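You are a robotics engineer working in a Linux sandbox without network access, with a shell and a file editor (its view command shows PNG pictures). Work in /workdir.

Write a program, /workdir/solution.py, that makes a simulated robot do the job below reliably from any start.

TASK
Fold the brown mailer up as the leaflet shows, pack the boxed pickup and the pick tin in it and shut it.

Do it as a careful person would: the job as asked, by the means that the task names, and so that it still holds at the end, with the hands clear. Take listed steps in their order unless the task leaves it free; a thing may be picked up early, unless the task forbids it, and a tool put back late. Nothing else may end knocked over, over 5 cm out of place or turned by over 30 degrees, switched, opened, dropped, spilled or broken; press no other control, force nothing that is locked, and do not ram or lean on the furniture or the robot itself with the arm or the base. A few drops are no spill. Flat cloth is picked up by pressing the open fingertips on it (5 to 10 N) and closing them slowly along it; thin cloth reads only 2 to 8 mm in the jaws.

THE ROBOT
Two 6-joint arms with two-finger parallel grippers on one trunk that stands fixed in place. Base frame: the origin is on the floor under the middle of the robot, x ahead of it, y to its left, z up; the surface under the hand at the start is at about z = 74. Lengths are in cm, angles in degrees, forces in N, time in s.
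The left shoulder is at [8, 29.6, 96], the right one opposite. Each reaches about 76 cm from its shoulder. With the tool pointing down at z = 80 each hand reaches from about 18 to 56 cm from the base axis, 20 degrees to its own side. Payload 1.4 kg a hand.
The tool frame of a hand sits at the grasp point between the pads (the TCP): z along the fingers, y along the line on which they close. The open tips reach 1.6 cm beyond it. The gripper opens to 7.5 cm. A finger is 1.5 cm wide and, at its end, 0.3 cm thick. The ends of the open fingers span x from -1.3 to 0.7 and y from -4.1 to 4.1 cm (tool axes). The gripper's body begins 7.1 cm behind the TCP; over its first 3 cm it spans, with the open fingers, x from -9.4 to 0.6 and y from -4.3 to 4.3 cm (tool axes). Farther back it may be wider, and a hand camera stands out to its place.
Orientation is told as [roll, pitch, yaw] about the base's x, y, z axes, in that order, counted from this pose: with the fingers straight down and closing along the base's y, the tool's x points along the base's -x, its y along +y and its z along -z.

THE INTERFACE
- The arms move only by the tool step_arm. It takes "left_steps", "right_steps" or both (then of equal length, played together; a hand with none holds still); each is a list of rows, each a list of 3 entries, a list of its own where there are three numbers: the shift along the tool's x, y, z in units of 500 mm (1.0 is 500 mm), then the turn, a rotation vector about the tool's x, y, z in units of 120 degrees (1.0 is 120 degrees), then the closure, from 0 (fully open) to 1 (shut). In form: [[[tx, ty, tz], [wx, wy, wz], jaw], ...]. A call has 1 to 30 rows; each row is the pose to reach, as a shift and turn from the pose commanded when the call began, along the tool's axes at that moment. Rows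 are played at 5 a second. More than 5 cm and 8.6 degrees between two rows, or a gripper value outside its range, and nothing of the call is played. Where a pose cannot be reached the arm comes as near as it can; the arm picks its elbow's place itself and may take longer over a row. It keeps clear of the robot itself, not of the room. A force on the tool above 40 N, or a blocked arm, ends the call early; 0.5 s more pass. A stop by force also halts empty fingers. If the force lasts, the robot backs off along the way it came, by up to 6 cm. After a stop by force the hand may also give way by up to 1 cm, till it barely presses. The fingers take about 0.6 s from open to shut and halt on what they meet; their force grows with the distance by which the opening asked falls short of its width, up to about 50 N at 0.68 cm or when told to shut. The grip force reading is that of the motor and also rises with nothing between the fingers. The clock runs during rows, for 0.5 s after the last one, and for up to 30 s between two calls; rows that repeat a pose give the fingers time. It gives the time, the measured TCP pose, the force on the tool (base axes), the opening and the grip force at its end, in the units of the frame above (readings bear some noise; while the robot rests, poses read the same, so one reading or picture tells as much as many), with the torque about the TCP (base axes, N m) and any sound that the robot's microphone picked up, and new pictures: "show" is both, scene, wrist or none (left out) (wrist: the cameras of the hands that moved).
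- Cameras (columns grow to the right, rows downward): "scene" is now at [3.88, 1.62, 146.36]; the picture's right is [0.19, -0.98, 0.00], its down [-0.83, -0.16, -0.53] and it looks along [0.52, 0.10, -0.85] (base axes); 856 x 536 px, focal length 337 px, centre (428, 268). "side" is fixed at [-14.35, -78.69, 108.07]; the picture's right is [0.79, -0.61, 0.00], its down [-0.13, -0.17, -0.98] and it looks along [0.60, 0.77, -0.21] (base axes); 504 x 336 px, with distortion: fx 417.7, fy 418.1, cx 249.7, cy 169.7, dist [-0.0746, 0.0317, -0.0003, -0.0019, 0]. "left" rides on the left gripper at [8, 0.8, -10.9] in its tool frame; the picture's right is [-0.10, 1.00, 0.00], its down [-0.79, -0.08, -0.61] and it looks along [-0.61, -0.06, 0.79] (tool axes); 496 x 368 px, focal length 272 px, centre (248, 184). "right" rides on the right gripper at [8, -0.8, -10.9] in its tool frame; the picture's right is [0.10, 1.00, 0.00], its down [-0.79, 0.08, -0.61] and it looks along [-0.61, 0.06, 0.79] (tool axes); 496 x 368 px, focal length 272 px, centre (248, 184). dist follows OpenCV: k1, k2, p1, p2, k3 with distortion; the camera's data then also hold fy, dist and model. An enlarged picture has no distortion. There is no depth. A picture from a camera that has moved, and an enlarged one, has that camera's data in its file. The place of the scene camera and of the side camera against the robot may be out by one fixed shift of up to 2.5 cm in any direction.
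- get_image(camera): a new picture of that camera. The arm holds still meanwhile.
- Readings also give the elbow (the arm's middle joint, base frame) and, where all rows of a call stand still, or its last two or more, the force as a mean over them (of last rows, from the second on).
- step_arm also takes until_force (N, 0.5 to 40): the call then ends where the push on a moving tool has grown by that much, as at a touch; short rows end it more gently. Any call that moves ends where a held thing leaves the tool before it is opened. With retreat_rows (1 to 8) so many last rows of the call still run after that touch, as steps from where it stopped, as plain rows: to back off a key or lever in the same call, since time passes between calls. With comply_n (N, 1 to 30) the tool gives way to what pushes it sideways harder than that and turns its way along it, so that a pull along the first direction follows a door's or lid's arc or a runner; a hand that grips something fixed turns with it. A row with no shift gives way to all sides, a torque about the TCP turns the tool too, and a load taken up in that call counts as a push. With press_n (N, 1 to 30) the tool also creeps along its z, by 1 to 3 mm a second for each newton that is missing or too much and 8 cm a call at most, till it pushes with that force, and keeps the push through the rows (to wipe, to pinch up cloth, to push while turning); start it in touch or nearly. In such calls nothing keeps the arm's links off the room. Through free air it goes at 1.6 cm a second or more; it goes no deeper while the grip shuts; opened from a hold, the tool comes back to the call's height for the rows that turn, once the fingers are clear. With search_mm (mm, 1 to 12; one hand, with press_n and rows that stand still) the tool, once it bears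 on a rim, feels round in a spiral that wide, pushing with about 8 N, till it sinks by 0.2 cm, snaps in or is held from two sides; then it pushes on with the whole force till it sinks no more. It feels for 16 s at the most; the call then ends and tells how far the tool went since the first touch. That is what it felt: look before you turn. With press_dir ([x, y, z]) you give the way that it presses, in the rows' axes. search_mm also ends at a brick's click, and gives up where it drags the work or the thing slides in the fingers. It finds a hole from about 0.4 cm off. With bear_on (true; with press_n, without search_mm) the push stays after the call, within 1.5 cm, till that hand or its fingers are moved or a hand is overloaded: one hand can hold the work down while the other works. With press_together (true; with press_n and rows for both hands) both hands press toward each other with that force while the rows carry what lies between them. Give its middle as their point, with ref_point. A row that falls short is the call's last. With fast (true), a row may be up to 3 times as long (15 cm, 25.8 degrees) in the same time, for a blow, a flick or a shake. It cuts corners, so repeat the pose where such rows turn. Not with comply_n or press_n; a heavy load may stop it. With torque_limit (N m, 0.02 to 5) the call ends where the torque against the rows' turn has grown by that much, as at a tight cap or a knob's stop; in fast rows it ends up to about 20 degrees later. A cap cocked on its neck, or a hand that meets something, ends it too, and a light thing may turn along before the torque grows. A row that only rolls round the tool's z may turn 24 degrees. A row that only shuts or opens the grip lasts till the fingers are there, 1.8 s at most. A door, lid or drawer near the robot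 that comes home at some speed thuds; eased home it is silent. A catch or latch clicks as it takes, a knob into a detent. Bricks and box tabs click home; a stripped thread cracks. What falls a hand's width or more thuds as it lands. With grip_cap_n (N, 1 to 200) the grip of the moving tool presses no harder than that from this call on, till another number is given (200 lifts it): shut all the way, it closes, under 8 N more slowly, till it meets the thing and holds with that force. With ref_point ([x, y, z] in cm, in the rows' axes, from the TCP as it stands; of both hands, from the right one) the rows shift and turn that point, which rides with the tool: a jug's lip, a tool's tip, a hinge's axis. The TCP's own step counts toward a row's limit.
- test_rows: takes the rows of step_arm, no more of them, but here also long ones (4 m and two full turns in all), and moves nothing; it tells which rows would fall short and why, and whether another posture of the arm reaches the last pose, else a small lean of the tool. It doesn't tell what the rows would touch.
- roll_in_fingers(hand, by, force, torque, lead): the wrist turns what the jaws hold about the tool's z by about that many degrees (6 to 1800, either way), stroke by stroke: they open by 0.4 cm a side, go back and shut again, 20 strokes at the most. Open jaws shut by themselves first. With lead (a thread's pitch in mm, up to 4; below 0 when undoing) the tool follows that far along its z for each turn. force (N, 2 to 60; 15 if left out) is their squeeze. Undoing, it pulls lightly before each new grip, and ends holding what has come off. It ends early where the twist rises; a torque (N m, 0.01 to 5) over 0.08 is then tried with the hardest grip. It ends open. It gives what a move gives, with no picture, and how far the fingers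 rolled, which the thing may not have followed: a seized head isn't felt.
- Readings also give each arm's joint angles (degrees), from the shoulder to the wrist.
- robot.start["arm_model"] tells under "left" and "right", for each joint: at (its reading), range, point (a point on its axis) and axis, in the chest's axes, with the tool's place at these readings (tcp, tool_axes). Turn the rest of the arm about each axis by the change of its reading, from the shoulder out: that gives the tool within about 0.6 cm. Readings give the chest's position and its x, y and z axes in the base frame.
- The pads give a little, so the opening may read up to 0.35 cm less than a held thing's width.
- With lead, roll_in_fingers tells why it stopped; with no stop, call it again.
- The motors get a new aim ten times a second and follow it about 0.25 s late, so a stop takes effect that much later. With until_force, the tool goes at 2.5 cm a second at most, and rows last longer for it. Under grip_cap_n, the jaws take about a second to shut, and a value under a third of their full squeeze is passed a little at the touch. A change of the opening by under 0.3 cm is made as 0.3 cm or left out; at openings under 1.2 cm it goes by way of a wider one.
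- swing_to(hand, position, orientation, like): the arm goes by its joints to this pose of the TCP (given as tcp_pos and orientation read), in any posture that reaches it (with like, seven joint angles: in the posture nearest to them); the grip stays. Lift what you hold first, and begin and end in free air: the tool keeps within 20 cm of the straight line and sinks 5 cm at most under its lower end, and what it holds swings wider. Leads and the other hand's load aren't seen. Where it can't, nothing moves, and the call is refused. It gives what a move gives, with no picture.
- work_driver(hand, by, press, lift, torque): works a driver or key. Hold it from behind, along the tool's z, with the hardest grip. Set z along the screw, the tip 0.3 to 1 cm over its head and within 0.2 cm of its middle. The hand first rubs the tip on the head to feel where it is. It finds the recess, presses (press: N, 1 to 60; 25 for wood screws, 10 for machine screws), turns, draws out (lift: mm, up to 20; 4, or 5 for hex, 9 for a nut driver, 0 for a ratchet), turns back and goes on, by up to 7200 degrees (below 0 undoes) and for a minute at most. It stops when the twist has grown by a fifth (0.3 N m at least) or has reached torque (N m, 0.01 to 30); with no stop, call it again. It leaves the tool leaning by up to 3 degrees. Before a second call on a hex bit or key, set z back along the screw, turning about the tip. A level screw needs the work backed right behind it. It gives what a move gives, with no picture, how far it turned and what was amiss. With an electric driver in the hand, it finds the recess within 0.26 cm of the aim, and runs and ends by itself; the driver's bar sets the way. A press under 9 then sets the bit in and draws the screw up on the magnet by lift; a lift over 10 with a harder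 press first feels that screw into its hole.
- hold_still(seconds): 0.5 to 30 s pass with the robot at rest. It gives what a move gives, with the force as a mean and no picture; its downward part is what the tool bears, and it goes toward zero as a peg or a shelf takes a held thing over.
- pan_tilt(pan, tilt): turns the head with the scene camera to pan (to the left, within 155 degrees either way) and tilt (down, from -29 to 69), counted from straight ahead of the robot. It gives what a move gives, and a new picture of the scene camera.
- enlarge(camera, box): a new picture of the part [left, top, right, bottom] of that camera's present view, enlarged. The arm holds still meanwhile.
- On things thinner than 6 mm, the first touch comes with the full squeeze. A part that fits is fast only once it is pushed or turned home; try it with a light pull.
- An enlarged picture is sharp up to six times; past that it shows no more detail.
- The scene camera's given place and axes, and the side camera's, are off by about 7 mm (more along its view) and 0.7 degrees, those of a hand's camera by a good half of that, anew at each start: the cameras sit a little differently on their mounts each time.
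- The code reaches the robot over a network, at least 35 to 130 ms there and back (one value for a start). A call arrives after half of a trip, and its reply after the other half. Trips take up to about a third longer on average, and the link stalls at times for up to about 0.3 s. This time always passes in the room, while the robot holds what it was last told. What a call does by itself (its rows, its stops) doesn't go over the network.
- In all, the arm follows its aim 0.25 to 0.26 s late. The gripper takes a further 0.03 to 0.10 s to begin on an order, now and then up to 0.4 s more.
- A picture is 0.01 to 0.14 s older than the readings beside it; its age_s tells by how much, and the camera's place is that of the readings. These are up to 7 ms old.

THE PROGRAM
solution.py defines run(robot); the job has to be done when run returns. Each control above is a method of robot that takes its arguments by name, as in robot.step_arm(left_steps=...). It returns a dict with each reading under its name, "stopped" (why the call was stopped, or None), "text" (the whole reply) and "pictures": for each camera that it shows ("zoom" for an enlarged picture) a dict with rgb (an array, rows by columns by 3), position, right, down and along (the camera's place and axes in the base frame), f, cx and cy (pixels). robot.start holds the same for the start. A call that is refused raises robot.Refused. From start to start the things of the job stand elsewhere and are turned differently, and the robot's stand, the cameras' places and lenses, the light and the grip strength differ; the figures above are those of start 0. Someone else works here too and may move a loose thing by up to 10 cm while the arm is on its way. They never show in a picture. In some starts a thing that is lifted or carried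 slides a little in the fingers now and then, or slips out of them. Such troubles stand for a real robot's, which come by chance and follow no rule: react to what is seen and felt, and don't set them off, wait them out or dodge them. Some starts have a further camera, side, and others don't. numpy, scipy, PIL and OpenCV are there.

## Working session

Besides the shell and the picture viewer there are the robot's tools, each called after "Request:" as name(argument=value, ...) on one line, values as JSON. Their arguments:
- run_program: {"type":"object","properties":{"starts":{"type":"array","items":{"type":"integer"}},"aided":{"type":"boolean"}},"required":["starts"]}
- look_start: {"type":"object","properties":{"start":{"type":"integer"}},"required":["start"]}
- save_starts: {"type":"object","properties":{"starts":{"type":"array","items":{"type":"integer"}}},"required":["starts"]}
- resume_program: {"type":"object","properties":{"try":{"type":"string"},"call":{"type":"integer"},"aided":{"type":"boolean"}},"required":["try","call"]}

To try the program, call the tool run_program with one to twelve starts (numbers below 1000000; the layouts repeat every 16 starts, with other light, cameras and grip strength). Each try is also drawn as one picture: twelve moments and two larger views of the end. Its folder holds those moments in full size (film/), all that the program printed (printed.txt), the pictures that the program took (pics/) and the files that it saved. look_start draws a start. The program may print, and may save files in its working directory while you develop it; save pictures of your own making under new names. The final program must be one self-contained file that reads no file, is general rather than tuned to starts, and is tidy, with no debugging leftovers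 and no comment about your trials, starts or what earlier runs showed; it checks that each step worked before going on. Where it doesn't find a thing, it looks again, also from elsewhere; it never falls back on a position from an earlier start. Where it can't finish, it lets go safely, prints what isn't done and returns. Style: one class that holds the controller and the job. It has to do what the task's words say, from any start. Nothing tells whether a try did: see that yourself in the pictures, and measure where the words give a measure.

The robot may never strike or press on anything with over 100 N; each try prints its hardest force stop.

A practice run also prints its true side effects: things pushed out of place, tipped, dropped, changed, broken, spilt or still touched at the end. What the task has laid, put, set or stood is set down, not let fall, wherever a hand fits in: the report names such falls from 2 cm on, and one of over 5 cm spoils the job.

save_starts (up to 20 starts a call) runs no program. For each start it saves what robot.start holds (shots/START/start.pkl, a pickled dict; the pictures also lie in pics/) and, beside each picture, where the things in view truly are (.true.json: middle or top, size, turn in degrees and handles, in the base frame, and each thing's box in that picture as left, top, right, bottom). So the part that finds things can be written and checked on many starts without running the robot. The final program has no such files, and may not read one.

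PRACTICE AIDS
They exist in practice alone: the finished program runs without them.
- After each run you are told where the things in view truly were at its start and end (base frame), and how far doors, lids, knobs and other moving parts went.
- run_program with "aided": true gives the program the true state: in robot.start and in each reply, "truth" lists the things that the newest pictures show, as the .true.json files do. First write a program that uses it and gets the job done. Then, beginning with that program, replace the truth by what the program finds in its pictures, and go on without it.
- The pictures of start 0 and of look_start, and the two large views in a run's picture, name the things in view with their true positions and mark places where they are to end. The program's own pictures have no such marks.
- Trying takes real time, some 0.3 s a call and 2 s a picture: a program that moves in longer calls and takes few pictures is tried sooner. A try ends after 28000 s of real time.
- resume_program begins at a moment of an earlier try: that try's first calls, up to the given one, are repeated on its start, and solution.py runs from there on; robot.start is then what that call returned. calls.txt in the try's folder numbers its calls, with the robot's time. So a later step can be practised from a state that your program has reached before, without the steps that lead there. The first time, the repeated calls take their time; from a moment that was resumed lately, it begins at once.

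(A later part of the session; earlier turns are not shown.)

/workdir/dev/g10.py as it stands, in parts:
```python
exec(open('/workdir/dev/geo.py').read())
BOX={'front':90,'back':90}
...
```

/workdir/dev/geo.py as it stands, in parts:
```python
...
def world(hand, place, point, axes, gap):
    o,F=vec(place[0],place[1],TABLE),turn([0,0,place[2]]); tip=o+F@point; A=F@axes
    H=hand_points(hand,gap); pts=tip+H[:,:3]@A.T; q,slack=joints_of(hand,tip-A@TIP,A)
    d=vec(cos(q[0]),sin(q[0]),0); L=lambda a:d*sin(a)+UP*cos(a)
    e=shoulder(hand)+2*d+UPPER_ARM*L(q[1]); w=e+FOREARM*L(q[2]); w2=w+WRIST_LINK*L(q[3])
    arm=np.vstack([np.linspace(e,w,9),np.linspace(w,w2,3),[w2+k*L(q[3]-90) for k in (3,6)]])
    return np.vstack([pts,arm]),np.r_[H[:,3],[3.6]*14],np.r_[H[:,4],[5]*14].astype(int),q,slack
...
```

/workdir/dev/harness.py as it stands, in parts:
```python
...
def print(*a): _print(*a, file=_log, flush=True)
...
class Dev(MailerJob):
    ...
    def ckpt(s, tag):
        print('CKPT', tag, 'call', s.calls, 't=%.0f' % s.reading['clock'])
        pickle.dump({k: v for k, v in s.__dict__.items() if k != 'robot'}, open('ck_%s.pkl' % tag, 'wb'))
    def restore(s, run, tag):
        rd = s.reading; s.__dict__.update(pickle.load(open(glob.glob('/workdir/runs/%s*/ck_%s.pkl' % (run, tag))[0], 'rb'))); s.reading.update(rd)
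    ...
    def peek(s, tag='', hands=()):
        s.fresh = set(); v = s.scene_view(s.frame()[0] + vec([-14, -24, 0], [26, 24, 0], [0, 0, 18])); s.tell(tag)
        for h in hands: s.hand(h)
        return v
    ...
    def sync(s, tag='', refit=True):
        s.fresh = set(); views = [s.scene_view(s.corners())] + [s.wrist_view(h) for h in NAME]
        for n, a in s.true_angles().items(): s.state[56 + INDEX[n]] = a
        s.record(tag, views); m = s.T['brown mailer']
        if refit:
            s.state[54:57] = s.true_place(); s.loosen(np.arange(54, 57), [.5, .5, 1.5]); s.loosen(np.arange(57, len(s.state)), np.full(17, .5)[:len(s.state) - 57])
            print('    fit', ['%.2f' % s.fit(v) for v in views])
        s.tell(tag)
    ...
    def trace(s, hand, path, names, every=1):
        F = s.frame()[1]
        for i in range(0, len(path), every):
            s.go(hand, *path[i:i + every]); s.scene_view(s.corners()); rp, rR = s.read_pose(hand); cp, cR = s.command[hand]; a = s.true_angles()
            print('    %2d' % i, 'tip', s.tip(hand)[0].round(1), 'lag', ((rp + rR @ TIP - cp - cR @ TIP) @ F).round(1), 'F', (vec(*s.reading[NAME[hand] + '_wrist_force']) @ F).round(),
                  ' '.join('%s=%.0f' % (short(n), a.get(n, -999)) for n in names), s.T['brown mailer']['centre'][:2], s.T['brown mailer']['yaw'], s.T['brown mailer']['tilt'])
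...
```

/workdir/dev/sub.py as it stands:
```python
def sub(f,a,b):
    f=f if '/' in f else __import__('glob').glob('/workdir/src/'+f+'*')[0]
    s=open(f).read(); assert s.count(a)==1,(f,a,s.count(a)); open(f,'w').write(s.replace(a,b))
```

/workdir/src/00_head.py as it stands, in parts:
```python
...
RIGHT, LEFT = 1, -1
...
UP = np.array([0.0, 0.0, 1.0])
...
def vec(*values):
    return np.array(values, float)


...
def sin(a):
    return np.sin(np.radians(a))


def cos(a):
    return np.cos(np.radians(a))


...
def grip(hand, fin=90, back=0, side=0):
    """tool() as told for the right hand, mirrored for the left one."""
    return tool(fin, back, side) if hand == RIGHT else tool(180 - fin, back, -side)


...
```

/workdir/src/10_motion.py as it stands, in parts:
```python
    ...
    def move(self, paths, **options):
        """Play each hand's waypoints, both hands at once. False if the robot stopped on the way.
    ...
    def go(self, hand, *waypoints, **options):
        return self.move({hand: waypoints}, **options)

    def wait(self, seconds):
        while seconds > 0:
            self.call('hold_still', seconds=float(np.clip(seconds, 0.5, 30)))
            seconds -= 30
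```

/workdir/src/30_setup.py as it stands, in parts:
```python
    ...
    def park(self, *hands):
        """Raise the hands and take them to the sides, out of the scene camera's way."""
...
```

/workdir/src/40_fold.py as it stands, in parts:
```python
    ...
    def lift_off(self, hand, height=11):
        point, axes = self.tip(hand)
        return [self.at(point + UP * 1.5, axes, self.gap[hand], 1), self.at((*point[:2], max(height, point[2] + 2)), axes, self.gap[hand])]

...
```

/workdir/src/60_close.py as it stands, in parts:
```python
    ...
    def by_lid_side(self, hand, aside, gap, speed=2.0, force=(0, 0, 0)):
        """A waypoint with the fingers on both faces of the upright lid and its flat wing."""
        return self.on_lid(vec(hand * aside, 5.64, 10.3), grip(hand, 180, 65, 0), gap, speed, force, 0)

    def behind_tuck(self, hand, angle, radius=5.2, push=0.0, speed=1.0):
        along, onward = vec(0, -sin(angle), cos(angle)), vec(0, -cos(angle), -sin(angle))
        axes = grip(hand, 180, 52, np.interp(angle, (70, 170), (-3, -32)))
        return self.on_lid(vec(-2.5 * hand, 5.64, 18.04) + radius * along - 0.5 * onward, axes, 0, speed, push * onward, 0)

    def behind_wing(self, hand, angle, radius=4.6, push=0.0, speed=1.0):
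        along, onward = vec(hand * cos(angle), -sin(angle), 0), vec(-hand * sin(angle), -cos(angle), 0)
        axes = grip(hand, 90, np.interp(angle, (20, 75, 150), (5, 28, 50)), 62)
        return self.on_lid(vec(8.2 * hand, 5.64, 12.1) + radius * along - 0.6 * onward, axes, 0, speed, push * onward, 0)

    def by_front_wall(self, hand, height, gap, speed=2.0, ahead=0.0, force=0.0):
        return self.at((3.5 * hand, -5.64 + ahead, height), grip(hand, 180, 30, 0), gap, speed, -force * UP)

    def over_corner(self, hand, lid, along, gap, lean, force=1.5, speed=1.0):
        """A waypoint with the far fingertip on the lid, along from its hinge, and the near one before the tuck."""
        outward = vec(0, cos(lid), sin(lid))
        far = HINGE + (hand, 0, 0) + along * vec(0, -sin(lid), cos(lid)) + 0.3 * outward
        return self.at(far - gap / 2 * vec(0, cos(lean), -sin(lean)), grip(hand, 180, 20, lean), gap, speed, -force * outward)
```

Request:
resume_program(try="059_start13", call=319, aided=true)

```text
start 13: the program ran to its end; ended at 644 s after 32 calls; force stops 0; side effects: none; picture: runs/060_start13/film.png
truly, at the start (base frame, cm): brown mailer middle [35.2, -3.3, 74.1], turned -79.0 degrees; boxed pickup middle [46.8, 24.4, 75.3], turned -12.0 degrees; brown mailer inside top [35.6, -3.2, 74.3], turned -79.0 degrees; pick tin middle [36.5, -35.6, 74.8], turned 139.0 degrees; brown mailer left outer wall middle [32.9, 9.3, 74.1], turned to -0.0 degrees (shut 90.0, open 0.0); brown mailer left wall top middle [32.2, 13.0, 74.1], turned to 0.0 degrees (shut 90.0, open 0.0); brown mailer left front ear middle [24.3, 6.4, 74.1], turned to -0.0 degrees (shut 90.0, open 0.0); brown mailer left inner wall middle [31.5,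 16.6, 74.1], turned to 0.0 degrees (shut 90.0, open 0.0); brown mailer left back ear middle [41.9, 9.6, 74.1], turned to 0.0 degrees (shut 90.0, open 0.0); brown mailer front wall middle [26.3, -5.0, 74.1], turned to 0.0 degrees (shut 90.0, open 0.0); brown mailer back wall middle [44.2, -1.6, 74.1], turned to -0.0 degrees (shut 90.0, open 0.0); brown mailer right wall top middle [38.3, -19.6, 74.1], turned to 0.0 degrees (shut 90.0, open 0.0); brown mailer right inner wall middle [38.9, -23.3, 74.1], turned to 0.0 degrees (shut 90.0, open 0.0); brown mailer right front ear middle [28.5, -16.3, 74.1], turned to -0.0 degrees (shut 90.0, open 0.0); brown mailer right outer wall middle [37.6, -15.9, 74.1], turned to -0.0 degrees (shut 90.0, open 0.0); brown mailer left lid wing middle [51.0, 10.6, 74.1], turned to 0.0 degrees (shut 90.0, open 0.0)
truly, at the end (base frame, cm): brown mailer middle [38.8, 0.3, 74.1], turned -83.0 degrees; boxed pickup middle [39.2, 3.7, 75.6], turned 7.0 degrees; brown mailer inside top [39.2, 0.3, 74.3], turned -83.0 degrees; pick tin middle [38.9, -2.9, 75.1], turned 145.0 degrees; brown mailer right lid wing middle [43.2, -7.2, 86.7], turned to 94.1 degrees (shut 90.0, open 0.0); brown mailer tuck flap middle [42.0, 0.7, 91.4], turned to 104.2 degrees (shut 90.0, open 0.0); brown mailer right wall top middle [39.9, -8.7, 81.1], turned to 89.3 degrees (shut 90.0, open 0.0); brown mailer lid middle [44.8, 1.0, 86.5], turned to -2.3 degrees (shut 90.0, open 0.0); brown mailer right outer wall middle [39.9, -9.0, 77.6], turned to 89.6 degrees (shut 90.0, open 0.0); brown mailer right inner wall middle [39.8, -8.3, 77.7], turned to 90.1 degrees (shut 90.0, open 0.0); brown mailer back wall middle [44.4, 1.0, 77.6], turned to 89.1 degrees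 (shut 90.0, open 0.0); brown mailer left lid wing middle [41.3, 8.5, 86.7], turned to 97.2 degrees (shut 90.0, open 0.0); brown mailer front wall middle [33.2, -0.4, 77.6], turned to 90.1 degrees (shut 90.0, open 0.0); brown mailer left wall top middle [37.7, 9.2, 81.0], turned to 90.8 degrees (shut 90.0, open 0.0); brown mailer left inner wall middle [37.7, 8.9, 77.6], turned to 88.6 degrees (shut 90.0, open 0.0); brown mailer left outer wall middle [37.6, 9.6, 77.6], turned to 89.6 degrees (shut 90.0, open 0.0)
truly, parts that move: brown mailer left outer wall turns from 90 (shut) to 0 (open) degrees: -0 at the start, -0 to 90.4 on the way, 89.6 at the end; brown mailer left wall top turns from 90 (shut) to 0 (open) degrees: 0 at the start, 0 to 90.8 on the way, 90.8 at the end; brown mailer left front ear turns from 90 (shut) to 0 (open) degrees: -0 at the start, -0 to 89.5 on the way, 89.5 at the end; brown mailer left inner wall turns from 90 (shut) to 0 (open) degrees: 0 at the start, 0 to 99.4 on the way, 88.6 at the end; brown mailer left back ear turns from 90 (shut) to 0 (open) degrees: 0 at the start, 0 to 0 on the way, 0 at the end; brown mailer front wall turns from 90 (shut) to 0 (open) degrees: 0 at the start, 0 to 90.6 on the way, 90.1 at the end; brown mailer back wall turns from 90 (shut) to 0 (open) degrees: -0 at the start, -0 to 91.1 on the way, 89.1 at the end; brown mailer right wall top turns from 90 (shut) to 0 (open) degrees: 0 at the start, 0 to 89.4 on the way, 89.3 at the end
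```

```bash
cd /workdir && dev/l | sed -E 's/ [RL](fe|be|o|i)\??=[0-9]+//g'
```

```text
== runs/060_start13
held       t=575 [38.6, 0.3, 74.1] -83.0 0 front=90 back=91 tuck=104 Rw?=9 Rt=89 Lw=-1 Lt=91
     left tip [-3.77 -5.77  4.74] lag [0.61 0.35 0.52] rot [ 0.9 -1.7 -0.1] F [-2.1 -0.6 11.1] w 0.29
     0 tip [ 4.2  4.7 12.5] lag [ 0.1 -0.3 -0.3] F [ 1. -3.  3.] Rw=157 tuck=104 lid=-7 [38.7, 0.3] -83.0 0
    fit ['0.78', '0.95', '0.87']
wing       t=603 [38.7, 0.3, 74.1] -83.0 0 front?=90 back?=89 lid?=-3 tuck=104 Rw=94 Rt=89 Lw=-1 Lt=91
held       t=611 [38.7, 0.3, 74.1] -83.0 0 front=90 back=89 lid=-3 tuck?=104 Rw=94 Rt=89 Lw?=-1 Lt=91
     right tip [ 3.57 -5.63  4.75] lag [-0.6   0.45  0.49] rot [0.5 1.4 0.1] F [ 0.9 -1.2  9.3] w 0.29
     0 tip [-4.1  4.9 12.4] lag [-0.  -0.3 -0.4] F [-1. -2.  1.] Lw=162 tuck=104 lid=-6 [38.8, 0.3] -83.0 0
    fit ['0.79', '0.98', '0.89']
wing       t=640 [38.8, 0.3, 74.1] -83.0 0 front?=90 back?=89 lid=-2 tuck=104 Rw=94 Rt=89 Lw=97 Lt=91
CKPT wings call 349 t=640
IK 349 right slack -9 [ 35.  57.  65. 176. -20. -63.]
SHORT 350 right hand o(row 11: joint 4 at its end (1 is at the shoulder); short by 0.8 cm and 2.0 degrees)
abort      t=643 [38.8, 0.3, 74.1] -83.0 0 front=90 back=89 lid=-2 tuck=104 Rw=94 Rt=89 Lw=97 Lt=91
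     right tip [15.44  1.55 23.  ] lag [-21.41  14.34   3.71] rot [21.6 13.  79.7] F [ 2.1 -5.4 -2.4] w 7.49
     left tip [-38.07  -4.17  19.1 ] lag [ 0.15 -0.05  0.09] rot [ 0.  -0.1  0.1] F [-0.5 -0.6 -1. ] w 0.0
```

```bash
cd /workdir && python3 - <<'E'
import sys; sys.path.insert(0,'/workdir/dev')
from sub import sub
sub('60',"grip(hand, 180, 20, lean)","grip(hand, 180, 35, lean)")
exec(open('/workdir/dev/geo.py').read())
for place in ((38.8,0.3,-83),(40,0,-95)):
  for back in (20,35,45):
    print(place,back,[world(1,place,vec(1,Y,z),grip(1,180,back,ln),7.5)[4].round() for Y,z,ln in ((3.6,21,3),(3.6,17,3),(3.6,21,-3),(3.6,17,-3),(-7.6,7.3,0))])
E
cat > dev/e35.py <<'E'
def run(robot):
    d=Dev(robot); d.restore('060','wings'); h=RIGHT
    w=d.over_corner(h,-8,10,7.5,0,0,2); d.go(h,w._replace(point=w.point+vec(-5,-14*h,4),speed=4.5),w._replace(point=w.point+3*UP,speed=4),w,grip_cap_n=20)
    P=[(10,10,7.5,0),(20,10,7.5,2),(30,9.5,7.5,3),(38,8,7.5,2),(40,5.5,7.5,0),(46,5.5,5.2,2),(52,5.5,5.1,-3),(58,5.5,5.1,-8),(66,5.5,5.1,-14),(68,5.5,7.5,0),(76,7.5,7.5,0),(84,9.5,7.5,0),(90,9.5,7.5,0,5),(90,9.5,7.5,0,12),(90,9.5,7.5,0,20)]
    d.trace(h,[d.over_corner(h,*p) for p in P],['lid','tuck',('wing',1),('wing',-1)]); d.wait(10)
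    d.go(h,d.over_corner(h,85,9.5,7.5,0,0)); d.go(h,*d.lift_off(h,20)); d.park(); d.sync('shut'); d.wait(20); d.peek('later'); d.ckpt('shut')
E
dev/mk e35
```

```text
(38.8, 0.3, -83) 20 [np.float64(2.0), np.float64(14.0), np.float64(15.0), np.float64(25.0), np.float64(55.0)]
(38.8, 0.3, -83) 35 [np.float64(19.0), np.float64(29.0), np.float64(29.0), np.float64(38.0), np.float64(55.0)]
(38.8, 0.3, -83) 45 [np.float64(29.0), np.float64(38.0), np.float64(38.0), np.float64(47.0), np.float64(48.0)]
(40, 0, -95) 20 [np.float64(8.0), np.float64(19.0), np.float64(18.0), np.float64(28.0), np.float64(57.0)]
(40, 0, -95) 35 [np.float64(29.0), np.float64(38.0), np.float64(37.0), np.float64(46.0), np.float64(54.0)]
(40, 0, -95) 45 [np.float64(42.0), np.float64(50.0), np.float64(49.0), np.float64(53.0), np.float64(45.0)]
```

Request:
resume_program(try="060_start13", call=349, aided=true)

```text
start 13: the program ran to its end; ended at 703 s after 40 calls; force stops 0; side effects: none; picture: runs/061_start13/film.png
truly, at the start (base frame, cm): brown mailer middle [35.2, -3.3, 74.1], turned -79.0 degrees; boxed pickup middle [46.8, 24.4, 75.3], turned -12.0 degrees; brown mailer inside top [35.6, -3.2, 74.3], turned -79.0 degrees; pick tin middle [36.5, -35.6, 74.8], turned 139.0 degrees; brown mailer left outer wall middle [32.9, 9.3, 74.1], turned to -0.0 degrees (shut 90.0, open 0.0); brown mailer left wall top middle [32.2, 13.0, 74.1], turned to 0.0 degrees (shut 90.0, open 0.0); brown mailer left front ear middle [24.3, 6.4, 74.1], turned to -0.0 degrees (shut 90.0, open 0.0); brown mailer left inner wall middle [31.5, 16.6, 74.1], turned to 0.0 degrees (shut 90.0, open 0.0); brown mailer left back ear middle [41.9, 9.6, 74.1], turned to 0.0 degrees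 (shut 90.0, open 0.0); brown mailer front wall middle [26.3, -5.0, 74.1], turned to 0.0 degrees (shut 90.0, open 0.0); brown mailer back wall middle [44.2, -1.6, 74.1], turned to -0.0 degrees (shut 90.0, open 0.0); brown mailer right wall top middle [38.3, -19.6, 74.1], turned to 0.0 degrees (shut 90.0, open 0.0); brown mailer right inner wall middle [38.9, -23.3, 74.1], turned to 0.0 degrees (shut 90.0, open 0.0); brown mailer right front ear middle [28.5, -16.3, 74.1], turned to -0.0 degrees (shut 90.0, open 0.0); brown mailer right outer wall middle [37.6, -15.9, 74.1], turned to -0.0 degrees (shut 90.0, open 0.0); brown mailer left lid wing middle [51.0, 10.6, 74.1], turned to 0.0 degrees (shut 90.0, open 0.0)
truly, at the end (base frame, cm): brown mailer middle [32.9, -1.3, 74.1], turned -74.0 degrees; boxed pickup middle [32.9, 2.3, 75.6], turned 16.0 degrees; brown mailer inside top [33.3, -1.1, 74.3], turned -74.0 degrees; pick tin middle [36.5, -3.5, 75.1], turned 153.0 degrees; brown mailer right lid wing middle [36.4, -8.6, 85.2], turned to 93.9 degrees (shut 90.0, open 0.0); brown mailer right wall top middle [35.4, -9.9, 81.1], turned to 89.2 degrees (shut 90.0, open 0.0); brown mailer left lid wing middle [32.0, 6.7, 85.2], turned to 96.9 degrees (shut 90.0, open 0.0); brown mailer right outer wall middle [35.5, -10.2, 77.6], turned to 89.6 degrees (shut 90.0, open 0.0); brown mailer left wall top middle [30.4, 7.4, 81.0], turned to 90.7 degrees (shut 90.0, open 0.0); brown mailer right inner wall middle [35.3, -9.6, 77.7], turned to 90.2 degrees (shut 90.0, open 0.0); brown mailer left outer wall middle [30.3, 7.7, 77.6], turned to 89.6 degrees (shut 90.0, open 0.0); brown mailer left inner wall middle [30.5, 7.0, 77.6], turned to 88.7 degrees (shut 90.0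, open 0.0); brown mailer left front ear middle [27.4, 6.5, 77.5], turned to 89.5 degrees (shut 90.0, open 0.0); brown mailer tuck flap middle [31.7, -1.6, 90.4], turned to 84.5 degrees (shut 90.0, open 0.0); brown mailer lid middle [36.5, -0.2, 86.2], turned to 22.3 degrees (shut 90.0, open 0.0); brown mailer front wall middle [27.5, -2.8, 77.6], turned to 90.1 degrees (shut 90.0, open 0.0)
truly, parts that move: brown mailer left outer wall turns from 90 (shut) to 0 (open) degrees: -0 at the start, -0 to 89.6 on the way, 89.6 at the end; brown mailer left wall top turns from 90 (shut) to 0 (open) degrees: 0 at the start, 0 to 90.8 on the way, 90.7 at the end; brown mailer left front ear turns from 90 (shut) to 0 (open) degrees: -0 at the start, -0 to 89.5 on the way, 89.5 at the end; brown mailer left inner wall turns from 90 (shut) to 0 (open) degrees: 0 at the start, 0 to 88.7 on the way, 88.7 at the end; brown mailer left back ear turns from 90 (shut) to 0 (open) degrees: 0 at the start, 0 to 0 on the way, 0 at the end; brown mailer front wall turns from 90 (shut) to 0 (open) degrees: 0 at the start, 0 to 90.6 on the way, 90.1 at the end; brown mailer back wall turns from 90 (shut) to 0 (open) degrees: -0 at the start, -0 to 91.1 on the way, 88.5 at the end; brown mailer right wall top turns from 90 (shut) to 0 (open) degrees: 0 at the start, 0 to 89.3 on the way, 89.2 at the end
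```

```bash
cd /workdir && dev/l | sed -E 's/ [RL](fe|be|o|i)\??=[0-9]+//g'
```

```text
== runs/061_start13
     0 tip [ 1.1  0.1 16.8] lag [ 0.1  0.4 -0.1] F [-1.  6.  2.] lid=4 tuck=104 Rw=94 Lw=97 [38.0, 0.2] -84.0 0
     1 tip [ 1.2 -1.5 16.4] lag [ 0.1  0.5 -0.1] F [-1.  5.  0.] lid=5 tuck=104 Rw=94 Lw=97 [36.5, 0.1] -86.0 0
     2 tip [ 1.3 -2.7 15.4] lag [ 0.2  0.6 -0.1] F [-2.  3.  1.] lid=5 tuck=104 Rw=94 Lw=97 [35.2, 0.0] -89.0 0
     3 tip [ 1.2 -2.9 13.5] lag [-0.   0.4  0. ] F [-1.  2.  1.] lid=5 tuck=104 Rw=94 Lw=97 [34.8, -0.1] -90.0 0
     4 tip [ 1.  -1.7 11.8] lag [-0.1  0.4  0.5] F [ 1. -1.  7.] lid=-1 tuck=104 Rw=94 Lw=97 [34.8, -0.1] -90.0 0
     5 tip [ 1.1 -0.  11.7] lag [-0.1  1.3  0.7] F [-1.  2. 14.] lid=-8 tuck=108 Rw=94 Lw=97 [34.8, -0.1] -90.0 0
     6 tip [ 1.1  0.5 11.3] lag [-0.1  2.1  0.9] F [ 2.  2. 14.] lid=-7 tuck=115 Rw=94 Lw=97 [34.8, -0.1] -89.0 0
     7 tip [ 1.   0.7 11.2] lag [-0.2  2.7  1.5] F [ 5. -1. 19.] lid=5 tuck=115 Rw=94 Lw=97 [34.8, -0.1] -89.0 6
     8 tip [ 1.   1.1 10.7] lag [-0.3  3.4  2. ] F [ 5.  0. 16.] lid=22 tuck=115 Rw=94 Lw=97 [35.0, -0.1] -89.0 15
     9 tip [ 0.8 -0.2 10.7] lag [-0.5  3.3  1.4] F [ 5. -2. 15.] lid=28 tuck=114 Rw=94 Lw=97 [35.2, 0.1] -89.0 21
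    10 tip [ 0.6 -1.5 10.7] lag [-0.6  4.1  1.5] F [ 1.  3. 16.] lid=27 tuck=113 Rw=94 Lw=97 [34.8, -0.1] -87.0 16
    11 tip [ 0.5 -2.6 10.3] lag [-0.7  5.2  1.9] F [ 5.  2. 18.] lid=28 tuck=113 Rw=94 Lw=97 [34.6, -0.1] -87.0 12
    12 tip [ 0.6 -1.7  9.3] lag [-1.2  6.4  2.2] F [ 7.  1. 18.] lid=45 tuck=109 Rw=94 Lw=97 [34.9, -0.1] -86.0 24
    13 tip [ 0.7 -1.8  8.9] lag [-2.   6.9  2.6] F [ 3.  4. 20.] lid=47 tuck=109 Rw=94 Lw=97 [34.9, -0.1] -86.0 24
    14 tip [ 0.8 -1.8  8.5] lag [-3.   7.5  3. ] F [ 1.  3. 23.] lid=48 tuck=109 Rw=94 Lw=97 [34.8, -0.1] -86.0 23
    fit ['0.87', '0.99', '0.78']
shut       t=682 [32.9, -1.3, 74.1] -74.0 0 front=90 back?=88 lid=22 tuck=84 Rw=94 Rt=89 Lw=97 Lt=91
later      t=703 [32.9, -1.3, 74.1] -74.0 0 front=90 back?=88 lid=22 tuck=84 Rw=94 Rt=89 Lw=97 Lt=91
CKPT shut call 389 t=703
```

```bash
cd /workdir && cat >> src/60_close.py <<'E'

    def squeezing(self, hand, lid, lean, tuck=118, radius=3.5):
        """over_corner() with the near fingertip folding the tuck, so that the two pushes balance."""
        slope = 90 - lid - lean
        return self.over_corner(hand, lid, 11 - radius * sin(tuck - slope) / sin(slope), radius * sin(tuck) / sin(slope) + 0.4, lean, 5)
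E
python3 - <<'E'
import sys; sys.path.insert(0,'/workdir/dev')
from sub import sub
sub('60',"gap, speed, -force * outward)","gap, speed, -force * UP)")
E
cat > dev/e35.py <<'E'
def run(robot):
    d=Dev(robot); d.restore('060','wings'); h=RIGHT
    w=d.over_corner(h,-6,10,4.6,0,0,1); d.go(h,w._replace(point=w.point+vec(-5,-14*h,4),speed=4.5),w._replace(point=w.point+3*UP,speed=4),w,grip_cap_n=20)
    P=[d.squeezing(h,a,np.interp(a,(45,66),(0,-14))) for a in (0,8,16,24,32,40,48,54,60,66)]
    P+=[d.over_corner(h,*p) for p in [(68,5.5,7.5,0,4),(76,7.5,7.5,0,4),(84,9.5,7.5,0,4),(90,9.5,7.5,0,5),(90,9.5,7.5,0,12),(90,9.5,7.5,0,20)]]
    d.trace(h,P,['lid','tuck',('wing',1),('wing',-1)]); d.wait(10)
    d.go(h,d.over_corner(h,85,9.5,7.5,0,0)); d.go(h,*d.lift_off(h,20)); d.park(); d.sync('shut'); d.wait(20); d.peek('later'); d.ckpt('shut')
E
dev/mk e35
```

```text
(no output)
```

Request:
resume_program(try="060_start13", call=349, aided=true)

```text
start 13: the program ran to its end; ended at 702 s after 42 calls; force stops 0; side effects: none; picture: runs/062_start13/film.png
truly, at the start (base frame, cm): brown mailer middle [35.2, -3.3, 74.1], turned -79.0 degrees; boxed pickup middle [46.8, 24.4, 75.3], turned -12.0 degrees; brown mailer inside top [35.6, -3.2, 74.3], turned -79.0 degrees; pick tin middle [36.5, -35.6, 74.8], turned 139.0 degrees; brown mailer left outer wall middle [32.9, 9.3, 74.1], turned to -0.0 degrees (shut 90.0, open 0.0); brown mailer left wall top middle [32.2, 13.0, 74.1], turned to 0.0 degrees (shut 90.0, open 0.0); brown mailer left front ear middle [24.3, 6.4, 74.1], turned to -0.0 degrees (shut 90.0, open 0.0); brown mailer left inner wall middle [31.5, 16.6, 74.1], turned to 0.0 degrees (shut 90.0, open 0.0); brown mailer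 left back ear middle [41.9, 9.6, 74.1], turned to 0.0 degrees (shut 90.0, open 0.0); brown mailer front wall middle [26.3, -5.0, 74.1], turned to 0.0 degrees (shut 90.0, open 0.0); brown mailer back wall middle [44.2, -1.6, 74.1], turned to -0.0 degrees (shut 90.0, open 0.0); brown mailer right wall top middle [38.3, -19.6, 74.1], turned to 0.0 degrees (shut 90.0, open 0.0); brown mailer right inner wall middle [38.9, -23.3, 74.1], turned to 0.0 degrees (shut 90.0, open 0.0); brown mailer right front ear middle [28.5, -16.3, 74.1], turned to -0.0 degrees (shut 90.0, open 0.0); brown mailer right outer wall middle [37.6, -15.9, 74.1], turned to -0.0 degrees (shut 90.0, open 0.0); brown mailer left lid wing middle [51.0, 10.6, 74.1], turned to 0.0 degrees (shut 90.0, open 0.0)
truly, at the end (base frame, cm): brown mailer middle [35.8, 0.0, 74.1], turned -88.0 degrees; boxed pickup middle [36.5, 3.5, 75.6], turned 2.0 degrees; pick tin middle [35.3, -3.1, 75.1], turned 139.0 degrees; brown mailer left wall top middle [35.4, 9.0, 81.0], turned to 90.7 degrees (shut 90.0, open 0.0); brown mailer right wall top middle [36.2, -9.0, 81.1], turned to 89.2 degrees (shut 90.0, open 0.0); brown mailer left lid wing middle [35.0, 7.8, 81.2], turned to 97.0 degrees (shut 90.0, open 0.0); brown mailer left outer wall middle [35.4, 9.3, 77.6], turned to 89.6 degrees (shut 90.0, open 0.0); brown mailer right lid wing middle [35.6, -8.1, 81.2], turned to 94.0 degrees (shut 90.0, open 0.0); brown mailer left front ear middle [32.3, 8.8, 77.5], turned to 89.5 degrees (shut 90.0, open 0.0); brown mailer right outer wall middle [36.2, -9.4, 77.6], turned to 89.6 degrees (shut 90.0, open 0.0); brown mailer left inner wall middle [35.4, 8.6, 77.6], turned to 88.7 degrees (shut 90.0, open 0.0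); brown mailer right inner wall middle [36.2, -8.7, 77.7], turned to 90.2 degrees (shut 90.0, open 0.0); brown mailer tuck flap middle [30.9, -0.2, 82.8], turned to 106.2 degrees (shut 90.0, open 0.0); brown mailer lid middle [36.4, 0.0, 83.5], turned to 62.8 degrees (shut 90.0, open 0.0); brown mailer front wall middle [30.1, -0.3, 77.6], turned to 89.5 degrees (shut 90.0, open 0.0); brown mailer back wall middle [41.4, 0.2, 77.6], turned to 91.1 degrees (shut 90.0, open 0.0)
truly, parts that move: brown mailer left outer wall turns from 90 (shut) to 0 (open) degrees: -0 at the start, -0 to 89.6 on the way, 89.6 at the end; brown mailer left wall top turns from 90 (shut) to 0 (open) degrees: 0 at the start, 0 to 90.8 on the way, 90.7 at the end; brown mailer left front ear turns from 90 (shut) to 0 (open) degrees: -0 at the start, -0 to 89.5 on the way, 89.5 at the end; brown mailer left inner wall turns from 90 (shut) to 0 (open) degrees: 0 at the start, 0 to 88.7 on the way, 88.7 at the end; brown mailer left back ear turns from 90 (shut) to 0 (open) degrees: 0 at the start, 0 to 0 on the way, 0 at the end; brown mailer front wall turns from 90 (shut) to 0 (open) degrees: 0 at the start, 0 to 90.1 on the way, 89.5 at the end; brown mailer back wall turns from 90 (shut) to 0 (open) degrees: -0 at the start, -0 to 91.1 on the way, 91.1 at the end; brown mailer right wall top turns from 90 (shut) to 0 (open) degrees: 0 at the start, 0 to 89.3 on the way, 89.2 at the end
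```

```bash
cd /workdir && dev/l | sed -E 's/ [RL](fe|be|o|i)\??=[0-9]+//g'
```

```text
== runs/062_start13
     0 tip [ 1.1  3.4 16.4] lag [-0.5 -0.5  0.7] F [ 0.  3. 10.] lid=5 tuck=115 Rw=94 Lw=97 [38.8, 0.3] -83.0 0
     1 tip [ 1.   2.3 15.9] lag [-0.6 -0.3  0.7] F [-0.  1. 10.] lid=12 tuck=115 Rw=94 Lw=97 [38.8, 0.3] -83.0 0
     2 tip [ 0.9  1.3 15.4] lag [-0.7 -0.2  0.8] F [0. 2. 9.] lid=18 tuck=115 Rw=94 Lw=97 [38.8, 0.3] -83.0 0
     3 tip [ 1.2  0.4 14.2] lag [-0.4 -0.   0.5] F [ 1. -4.  2.] lid=28 tuck=115 Rw=94 Lw=97 [39.2, 0.3] -82.0 0
     4 tip [ 1.1  0.1 13.3] lag [-0.5  0.5  0.5] F [-2.  3.  4.] lid=35 tuck=115 Rw=94 Lw=97 [39.6, 0.4] -81.0 0
     5 tip [ 1.1 -0.3 12.4] lag [-0.5  0.7  0.6] F [1. 2. 6.] lid=41 tuck=115 Rw=94 Lw=97 [39.6, 0.4] -81.0 0
     6 tip [ 1.2 -1.  11.1] lag [-0.5  0.6  0.4] F [-2.  3.  4.] lid=52 tuck=114 Rw=94 Lw=97 [39.6, 0.4] -81.0 0
     7 tip [ 1.2 -1.4 10.2] lag [-0.5  0.7  0.4] F [0. 2. 4.] lid=59 tuck=112 Rw=94 Lw=97 [39.6, 0.4] -81.0 0
     8 tip [ 1.3 -1.6  9.3] lag [-0.5  0.8  0.4] F [ 1. -1.  1.] lid=65 tuck=108 Rw=94 Lw=97 [39.6, 0.4] -81.0 0
     9 tip [ 1.3 -2.   8.4] lag [-0.5  0.7  0.4] F [-1.  2.  2.] lid=72 tuck=106 Rw=94 Lw=97 [39.6, 0.4] -81.0 0
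    10 tip [ 1.3 -2.5  9.3] lag [-0.3  0.9  0.3] F [ 1. -3.  3.] lid=67 tuck=106 Rw=94 Lw=97 [39.4, 0.3] -82.0 0
    11 tip [ 1.2 -4.6  9. ] lag [-0.4  1.   0.3] F [-1.  5.  2.] lid=71 tuck=104 Rw=94 Lw=97 [37.7, 0.1] -86.0 0
    12 tip [ 1.  -6.7  8.3] lag [-0.5  1.1  0.4] F [-0.  4.  2.] lid=78 tuck=103 Rw=94 Lw=97 [35.8, 0.0] -88.0 0
    13 tip [ 1.  -6.8  7.5] lag [-0.7  1.2  0.6] F [-0.  1.  7.] lid=87 tuck=103 Rw=94 Lw=97 [35.8, 0.0] -88.0 0
    14 tip [ 1.3 -6.9  6.9] lag [-1.3  1.6  0.8] F [-1. -1.  8.] lid=92 tuck=102 Rw=94 Lw=97 [35.8, 0.0] -88.0 0
    15 tip [ 1.6 -7.   6.7] lag [-2.2  2.3  1.4] F [ 1. -3. 19.] lid=92 tuck=102 Rw=94 Lw=97 [35.8, 0.0] -88.0 0
    fit ['0.65', '0.98', '0.97']
shut       t=681 [35.8, 0.0, 74.1] -88.0 0 front?=90 back?=91 lid=63 tuck=106 Rw=94 Rt=89 Lw=97 Lt=91
later      t=702 [35.8, 0.0, 74.1] -88.0 0 front=90 back?=91 lid=63 tuck=106 Rw=94 Rt=89 Lw=97 Lt=91
CKPT shut call 391 t=702
```

```bash
cd /workdir
cat > dev/e36.py <<'E'
def run(robot):
    d=Dev(robot); d.restore('059','packed'); h=RIGHT
    d.go(-h,d.by_lid_side(-h,18,4,4.5),d.by_lid_side(-h,7.1,4)); d.go(-h,*[d.by_lid_side(-h,7.1,0)]*2,grip_cap_n=40)
    w=d.behind_tuck(h,-18,speed=2); d.go(h,w._replace(point=w.point+vec(-3,-16*h,4),speed=4.5),w._replace(point=w.point+vec(0,0,3)),w)
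    for a in range(10,131,15):
        F=np.interp(a,(10,50,100),(4,5,4)); on=vec(0,-cos(a),0)
        d.move({h:[d.behind_tuck(h,a,push=F)],-h:[d.by_lid_side(-h,7.1,0,force=-.7*F*on)]})
    d.peek('a%d'%a,(h,-h)); d.wait(8)
    d.move({h:[d.behind_tuck(h,a) for a in (110,90,70,55)],-h:[d.by_lid_side(-h,7.1,0)]}); d.peek('rest')
    w=d.behind_tuck(h,55,speed=3); d.go(h,w._replace(point=w.point+vec(0,-10*h,3)))
    d.go(-h,*[d.by_lid_side(-h,7.1,3)]*3,d.by_lid_side(-h,18,3)); d.park(); d.sync('tuck'); d.ckpt('tuck')
    for h in (RIGHT,LEFT):
        d.go(-h,d.by_front_wall(-h,12,3,4.5,-3),d.by_front_wall(-h,8.3,3),d.by_front_wall(-h,4.8,3)); d.go(-h,*[d.by_front_wall(-h,4.8,0)]*2,grip_cap_n=25); d.go(-h,d.by_front_wall(-h,4.8,0,force=6))
        w=d.behind_wing(h,-22,8,speed=3); d.go(h,w._replace(point=w.point+vec(0,-3*h,3),speed=4.5),w,d.behind_wing(h,-22))
        d.trace(h,[d.behind_wing(h,a,push=1+a/60) for a in range(5,171,15)],[('wing',h),'tuck','lid'],12); d.wait(10)
        d.go(h,*[d.behind_wing(h,a) for a in (150,130,110,90,70)])
        w=d.behind_wing(h,70,speed=3); d.go(h,w._replace(point=w.point+vec(0,-8*h,3)))
        d.go(-h,*[d.by_front_wall(-h,4.8,3)]*3,d.by_front_wall(-h,8.3,3),d.by_front_wall(-h,12,3,3,-3)); d.park(); d.sync('wing')
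    d.ckpt('wings'); h=RIGHT
    w=d.over_corner(h,-6,13,6.2,0,0,2); d.go(h,w._replace(point=w.point+vec(-5,-14*h,2),speed=4.5),w._replace(speed=4),grip_cap_n=20)
    P=[d.over_corner(h,-5,10.5,6,0,3)]+[d.squeezing(h,a,np.interp(a,(0,35,62),(0,3,-22)),120,4.1) for a in (0,8,16,24,35,42,48,54,58,62)]
    P+=[d.over_corner(h,*p) for p in [(64,6.2,5.5,-4,4),(66,6.2,7.5,0,4),(78,6.2,7.5,0,4),(88,6.2,7.5,0,5),(90,6.2,7.5,0,10)]]
    d.trace(h,P,['lid','tuck',('wing',1),('wing',-1)]); d.wait(10)
    d.go(h,d.over_corner(h,80,6.2,7.5,0,0)); d.go(h,*d.lift_off(h,20)); d.park(); d.sync('shut'); d.wait(30); d.peek('later'); d.ckpt('shut')
E
dev/mk e36
```

```text
(no output)
```

Request:
resume_program(try="059_start13", call=288, aided=true)

```text
start 13: the program ran to its end; ended at 706 s after 92 calls; force stops 0; side effects: none; picture: runs/063_start13/film.png
truly, at the start (base frame, cm): brown mailer middle [35.2, -3.3, 74.1], turned -79.0 degrees; boxed pickup middle [46.8, 24.4, 75.3], turned -12.0 degrees; brown mailer inside top [35.6, -3.2, 74.3], turned -79.0 degrees; pick tin middle [36.5, -35.6, 74.8], turned 139.0 degrees; brown mailer left outer wall middle [32.9, 9.3, 74.1], turned to -0.0 degrees (shut 90.0, open 0.0); brown mailer left wall top middle [32.2, 13.0, 74.1], turned to 0.0 degrees (shut 90.0, open 0.0); brown mailer left front ear middle [24.3, 6.4, 74.1], turned to -0.0 degrees (shut 90.0, open 0.0); brown mailer left inner wall middle [31.5, 16.6, 74.1], turned to 0.0 degrees (shut 90.0, open 0.0); brown mailer left back ear middle [41.9, 9.6, 74.1], turned to 0.0 degrees (shut 90.0, open 0.0); brown mailer front wall middle [26.3, -5.0, 74.1], turned to 0.0 degrees (shut 90.0, open 0.0); brown mailer back wall middle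 [44.2, -1.6, 74.1], turned to -0.0 degrees (shut 90.0, open 0.0); brown mailer right wall top middle [38.3, -19.6, 74.1], turned to 0.0 degrees (shut 90.0, open 0.0); brown mailer right inner wall middle [38.9, -23.3, 74.1], turned to 0.0 degrees (shut 90.0, open 0.0); brown mailer right front ear middle [28.5, -16.3, 74.1], turned to -0.0 degrees (shut 90.0, open 0.0); brown mailer right outer wall middle [37.6, -15.9, 74.1], turned to -0.0 degrees (shut 90.0, open 0.0); brown mailer left lid wing middle [51.0, 10.6, 74.1], turned to 0.0 degrees (shut 90.0, open 0.0)
truly, at the end (base frame, cm): brown mailer middle [35.3, 1.7, 74.1], turned -84.0 degrees; boxed pickup middle [35.8, 5.3, 75.6], turned 5.0 degrees; brown mailer inside top [35.7, 1.7, 74.3], turned -84.0 degrees; pick tin middle [35.3, -1.4, 75.1], turned 143.0 degrees; brown mailer left lid wing middle [38.4, 9.9, 86.8], turned to 97.7 degrees (shut 90.0, open 0.0); brown mailer left wall top middle [34.4, 10.6, 81.0], turned to 90.6 degrees (shut 90.0, open 0.0); brown mailer left outer wall middle [34.4, 11.0, 77.6], turned to 89.6 degrees (shut 90.0, open 0.0); brown mailer left inner wall middle [34.5, 10.2, 77.6], turned to 88.8 degrees (shut 90.0, open 0.0); brown mailer right wall top middle [36.2, -7.3, 81.1], turned to 89.0 degrees (shut 90.0, open 0.0); brown mailer right lid wing middle [39.9, -6.0, 86.8], turned to 92.9 degrees (shut 90.0, open 0.0); brown mailer right outer wall middle [36.3, -7.7, 77.6], turned to 89.6 degrees (shut 90.0, open 0.0); brown mailer right inner wall middle [36.2, -6.9, 77.7], turned to 90.4 degrees (shut 90.0, open 0.0); brown mailer tuck flap middle [39.6, 2.1, 93.1], turned to 75.7 degrees (shut 90.0, open 0.0); brown mailer lid middle [41.6, 2.3, 86.5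], turned to -9.5 degrees (shut 90.0, open 0.0); brown mailer front wall middle [29.7, 1.1, 77.6], turned to 90.0 degrees (shut 90.0, open 0.0); brown mailer back wall middle [40.9, 2.2, 77.6], turned to 91.1 degrees (shut 90.0, open 0.0)
truly, parts that move: brown mailer left outer wall turns from 90 (shut) to 0 (open) degrees: -0 at the start, -0 to 90.4 on the way, 89.6 at the end; brown mailer left wall top turns from 90 (shut) to 0 (open) degrees: 0 at the start, 0 to 90.8 on the way, 90.6 at the end; brown mailer left front ear turns from 90 (shut) to 0 (open) degrees: -0 at the start, -0 to 89.5 on the way, 89.5 at the end; brown mailer left inner wall turns from 90 (shut) to 0 (open) degrees: 0 at the start, 0 to 99.4 on the way, 88.8 at the end; brown mailer left back ear turns from 90 (shut) to 0 (open) degrees: 0 at the start, 0 to 89.5 on the way, 89.5 at the end; brown mailer front wall turns from 90 (shut) to 0 (open) degrees: 0 at the start, 0 to 90.6 on the way, 90 at the end; brown mailer back wall turns from 90 (shut) to 0 (open) degrees: -0 at the start, -0 to 91.1 on the way, 91.1 at the end; brown mailer right wall top turns from 90 (shut) to 0 (open) degrees: 0 at the start, 0 to 89.4 on the way, 89 at the end
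```

```bash
cd /workdir && dev/l | sed -E 's/ [RL](fe|be|o|i)\??=[0-9]+//g'
```

```text
== runs/063_start13
a130       t=543 [38.5, 0.4, 74.2] -86.0 0 front=91 back=91 lid=1 tuck=127 Rw=9 Rt=89 Lw=1 Lt=91
     right tip [-2.31  1.4  15.1 ] lag [-0.43 -0.39  0.49] rot [-0.7  1.3  0.9] F [ 0.1 -0.4  2.9] w 0.0
     left tip [-7.04  5.88 10.42] lag [0.01 0.95 0.19] rot [3.4 0.1 0. ] F [1.3 2.3 1. ] w 0.26
rest       t=554 [38.5, 0.4, 74.2] -85.0 0 front=91 back=91 tuck=76 Rw=9 Rt=89 Lt=91
    fit ['0.92', '0.91', '0.67']
tuck       t=561 [38.5, 0.4, 74.1] -85.0 0 front?=91 back?=91 tuck=76 Rw=9 Rt=89 Lt=91
CKPT tuck call 310 t=561
     0 tip [ 4.2  4.7 12.5] lag [ 0.1 -0.3 -0.4] F [ 3. -3.  1.] Rw=156 tuck=76 lid=-7 [38.6, 0.5] -85.0 0
    fit ['0.75', '0.92', '0.90']
wing       t=597 [38.6, 0.5, 74.1] -85.0 0 front?=90 back?=89 lid=-3 tuck=76 Rw=93 Rt=89 Lt=91
     0 tip [-4.   4.8 12.6] lag [ 0.1 -0.3 -0.3] F [-2. -4.  1.] Lw=163 tuck=76 lid=-6 [38.8, 0.5] -85.0 0
    fit ['0.74', '0.95', '0.83']
wing       t=634 [38.8, 0.5, 74.1] -85.0 0 front?=90 back?=89 lid?=-2 tuck?=76 Rw=93 Rt=89 Lw=98 Lt=91
CKPT wings call 338 t=634
     0 tip [ 1.   4.9 17.9] lag [-0.4  1.2  0.8] F [ 2.  4. 10.] lid=-5 tuck=89 Rw=93 Lw=98 [38.8, 0.5] -85.0 4
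     1 tip [ 1.   6.7 17. ] lag [-0.6  3.   1.6] F [ 4.  1. 14.] lid=-6 tuck=101 Rw=93 Lw=98 [38.9, 0.6] -85.0 10
     2 tip [ 0.9  6.7 16.8] lag [-0.7  4.3  1.9] F [ 5.  5. 15.] lid=-8 tuck=104 Rw=93 Lw=98 [38.8, 0.6] -85.0 10
     3 tip [ 0.9  6.5 16.4] lag [-0.8  5.1  2.1] F [ 4.  5. 15.] lid=-24 tuck=112 Rw=93 Lw=98 [38.5, 0.8] -85.0 0
     4 tip [ 0.1  5.7 15.7] lag [-1.6  5.2  2.3] F [ 2.  4. 16.] lid=-29 tuck=115 Rw=93 Lw=98 [37.3, 1.3] -84.0 0
     5 tip [ 0.7  2.2 12.7] lag [-0.9  2.6  0.9] F [-3.  4.  8.] lid=-15 tuck=85 Rw=93 Lw=98 [35.4, 1.5] -84.0 0
     6 tip [ 0.6  1.8 12.5] lag [-1.1  3.   1.5] F [-0.  4. 12.] lid=-10 tuck=88 Rw=93 Lw=98 [35.4, 1.5] -84.0 0
     7 tip [ 0.7  1.7 12.3] lag [-1.1  3.6  2. ] F [-1.  3. 14.] lid=-7 tuck=91 Rw=93 Lw=98 [35.4, 1.5] -84.0 0
     8 tip [ 0.7  1.8 12.1] lag [-1.2  4.2  2.7] F [ 2.  0. 15.] lid=-4 tuck=96 Rw=93 Lw=98 [35.4, 1.5] -84.0 0
     9 tip [ 0.6  1.9 12. ] lag [-1.3  4.6  3.2] F [ 4.  2. 17.] lid=-2 tuck=99 Rw=93 Lw=98 [35.4, 1.5] -84.0 0
    10 tip [ 0.6  1.9 12. ] lag [-1.3  4.9  3.7] F [ 5.  2. 19.] lid=-1 tuck=101 Rw=93 Lw=98 [35.4, 1.5] -84.0 0
    11 tip [ 0.5  2.1 11.9] lag [-1.1  5.1  2.4] F [ 2.  2. 18.] lid=-10 tuck=98 Rw=93 Lw=98 [35.4, 1.6] -85.0 0
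    12 tip [ 0.6 -0.3 11.1] lag [-1.   3.7  1.6] F [ 2. -1. 16.] lid=-5 tuck=104 Rw=93 Lw=98 [35.3, 1.6] -84.0 0
    13 tip [ 0.5  0.4 10.5] lag [-1.1  4.9  2.2] F [ 5.  2. 22.] lid=-8 tuck=110 Rw=93 Lw=98 [35.3, 1.6] -84.0 0
    14 tip [0.5 1.  9.9] lag [-1.2  5.8  2.7] F [ 9. -2. 29.] lid=-10 tuck=115 Rw=93 Lw=98 [35.3, 1.6] -84.0 0
    15 tip [0.6 1.1 9.7] lag [-1.8  6.3  3.3] F [ 8. -1. 38.] lid=-9 tuck=115 Rw=93 Lw=98 [35.3, 1.6] -84.0 0
    fit ['0.71', '0.96', '0.77']
shut       t=675 [35.3, 1.7, 74.1] -84.0 0 front=90 back?=91 lid=-10 tuck=76 Rw=93 Rt=89 Lw=98 Lt=91
later      t=706 [35.3, 1.7, 74.1] -84.0 0 front=90 back=91 lid=-10 tuck=76 Rw=93 Rt=89 Lw=98 Lt=91
CKPT shut call 380 t=706
```

```bash
cd /workdir && cat > dev/e37.py <<'E'
def run(robot):
    d=Dev(robot); d.restore('063','wings'); h=RIGHT
    w=d.over_corner(h,-4,14.5,5.4,0,0,3); d.go(h,w._replace(point=w.point+vec(-2,-14*h,0),speed=4.5),w,grip_cap_n=20)
    P=[d.over_corner(h,-4,12,5.4,0,2),d.over_corner(h,-4,11,5.4,0,3),d.over_corner(h,-3,10,5,0,4)]+[d.squeezing(h,a,np.interp(a,(0,35,62),(0,3,-22)),118,4.1) for a in (2,8,16,24,35,42,48,54,58,62)]
    P+=[d.over_corner(h,*p) for p in [(64,6.2,5.5,-4,4),(66,6.2,7.5,0,4),(78,6.2,7.5,0,4),(88,6.2,7.5,0,5),(90,6.2,7.5,0,10)]]
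    d.trace(h,P,['lid','tuck',('wing',1),('wing',-1)]); d.wait(10)
    d.go(h,d.over_corner(h,80,6.2,7.5,0,0)); d.go(h,*d.lift_off(h,20)); d.park(); d.sync('shut'); d.wait(30); d.peek('later'); d.ckpt('shut')
E
dev/mk e37
```

```text
(no output)
```

Request:
resume_program(try="063_start13", call=338, aided=true)

```text
start 13: the program ran to its end; ended at 708 s after 46 calls; force stops 0; side effects: none; picture: runs/064_start13/film.png
truly, at the start (base frame, cm): brown mailer middle [35.2, -3.3, 74.1], turned -79.0 degrees; boxed pickup middle [46.8, 24.4, 75.3], turned -12.0 degrees; brown mailer inside top [35.6, -3.2, 74.3], turned -79.0 degrees; pick tin middle [36.5, -35.6, 74.8], turned 139.0 degrees; brown mailer left outer wall middle [32.9, 9.3, 74.1], turned to -0.0 degrees (shut 90.0, open 0.0); brown mailer left wall top middle [32.2, 13.0, 74.1], turned to 0.0 degrees (shut 90.0, open 0.0); brown mailer left front ear middle [24.3, 6.4, 74.1], turned to -0.0 degrees (shut 90.0, open 0.0); brown mailer left inner wall middle [31.5, 16.6, 74.1], turned to 0.0 degrees (shut 90.0, open 0.0); brown mailer left back ear middle [41.9, 9.6, 74.1], turned to 0.0 degrees (shut 90.0, open 0.0); brown mailer front wall middle [26.3, -5.0, 74.1], turned to 0.0 degrees (shut 90.0, open 0.0); brown mailer back wall middle [44.2, -1.6, 74.1], turned to -0.0 degrees (shut 90.0, open 0.0); brown mailer right wall top middle [38.3, -19.6, 74.1], turned to 0.0 degrees (shut 90.0, open 0.0); brown mailer right inner wall middle [38.9, -23.3, 74.1], turned to 0.0 degrees (shut 90.0, open 0.0); brown mailer right front ear middle [28.5, -16.3, 74.1], turned to -0.0 degrees (shut 90.0, open 0.0); brown mailer right outer wall middle [37.6, -15.9,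 74.1], turned to -0.0 degrees (shut 90.0, open 0.0); brown mailer left lid wing middle [51.0, 10.6, 74.1], turned to 0.0 degrees (shut 90.0, open 0.0)
truly, at the end (base frame, cm): brown mailer middle [38.7, 0.4, 74.1], turned -86.0 degrees; boxed pickup middle [39.3, 3.8, 75.6], turned 5.0 degrees; pick tin middle [38.8, -2.8, 75.1], turned 143.0 degrees; brown mailer left wall top middle [38.0, 9.4, 81.0], turned to 90.8 degrees (shut 90.0, open 0.0); brown mailer right wall top middle [39.4, -8.6, 81.1], turned to 89.3 degrees (shut 90.0, open 0.0); brown mailer left front ear middle [34.9, 9.1, 77.5], turned to 89.5 degrees (shut 90.0, open 0.0); brown mailer left outer wall middle [38.0, 9.7, 77.6], turned to 89.6 degrees (shut 90.0, open 0.0); brown mailer right front ear middle [36.2, -8.8, 77.5], turned to 89.5 degrees (shut 90.0, open 0.0); brown mailer left inner wall middle [38.0, 9.0, 77.6], turned to 88.6 degrees (shut 90.0, open 0.0); brown mailer right outer wall middle [39.4, -8.9, 77.6], turned to 89.6 degrees (shut 90.0, open 0.0); brown mailer left lid wing middle [38.3, 8.2, 78.3], turned to 97.6 degrees (shut 90.0, open 0.0); brown mailer right inner wall middle [39.4, -8.2, 77.7], turned to 90.1 degrees (shut 90.0, open 0.0); brown mailer right lid wing middle [39.5, -7.6, 78.3], turned to 93.0 degrees (shut 90.0, open 0.0); brown mailer lid middle [38.7, 0.4, 80.8], turned to 91.3 degrees (shut 90.0, open 0.0); brown mailer front wall middle [33.0, 0.0, 77.6], turned to 89.3 degrees (shut 90.0, open 0.0); brown mailer tuck flap middle [33.3, 0.0, 77.5], turned to 88.3 degrees (shut 90.0, open 0.0)
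truly, parts that move: brown mailer left outer wall turns from 90 (shut) to 0 (open) degrees: -0 at the start, -0 to 89.6 on the way, 89.6 at the end; brown mailer left wall top turns from 90 (shut) to 0 (open) degrees: 0 at the start, 0 to 90.8 on the way, 90.8 at the end; brown mailer left front ear turns from 90 (shut) to 0 (open) degrees: -0 at the start, -0 to 89.5 on the way, 89.5 at the end; brown mailer left inner wall turns from 90 (shut) to 0 (open) degrees: 0 at the start, 0 to 88.6 on the way, 88.6 at the end; brown mailer left back ear turns from 90 (shut) to 0 (open) degrees: 0 at the start, 0 to 0 on the way, 0 at the end; brown mailer front wall turns from 90 (shut) to 0 (open) degrees: 0 at the start, 0 to 90.6 on the way, 89.3 at the end; brown mailer back wall turns from 90 (shut) to 0 (open) degrees: -0 at the start, -0 to 91.1 on the way, 91.1 at the end; brown mailer right wall top turns from 90 (shut) to 0 (open) degrees: 0 at the start, 0 to 89.4 on the way, 89.3 at the end
```

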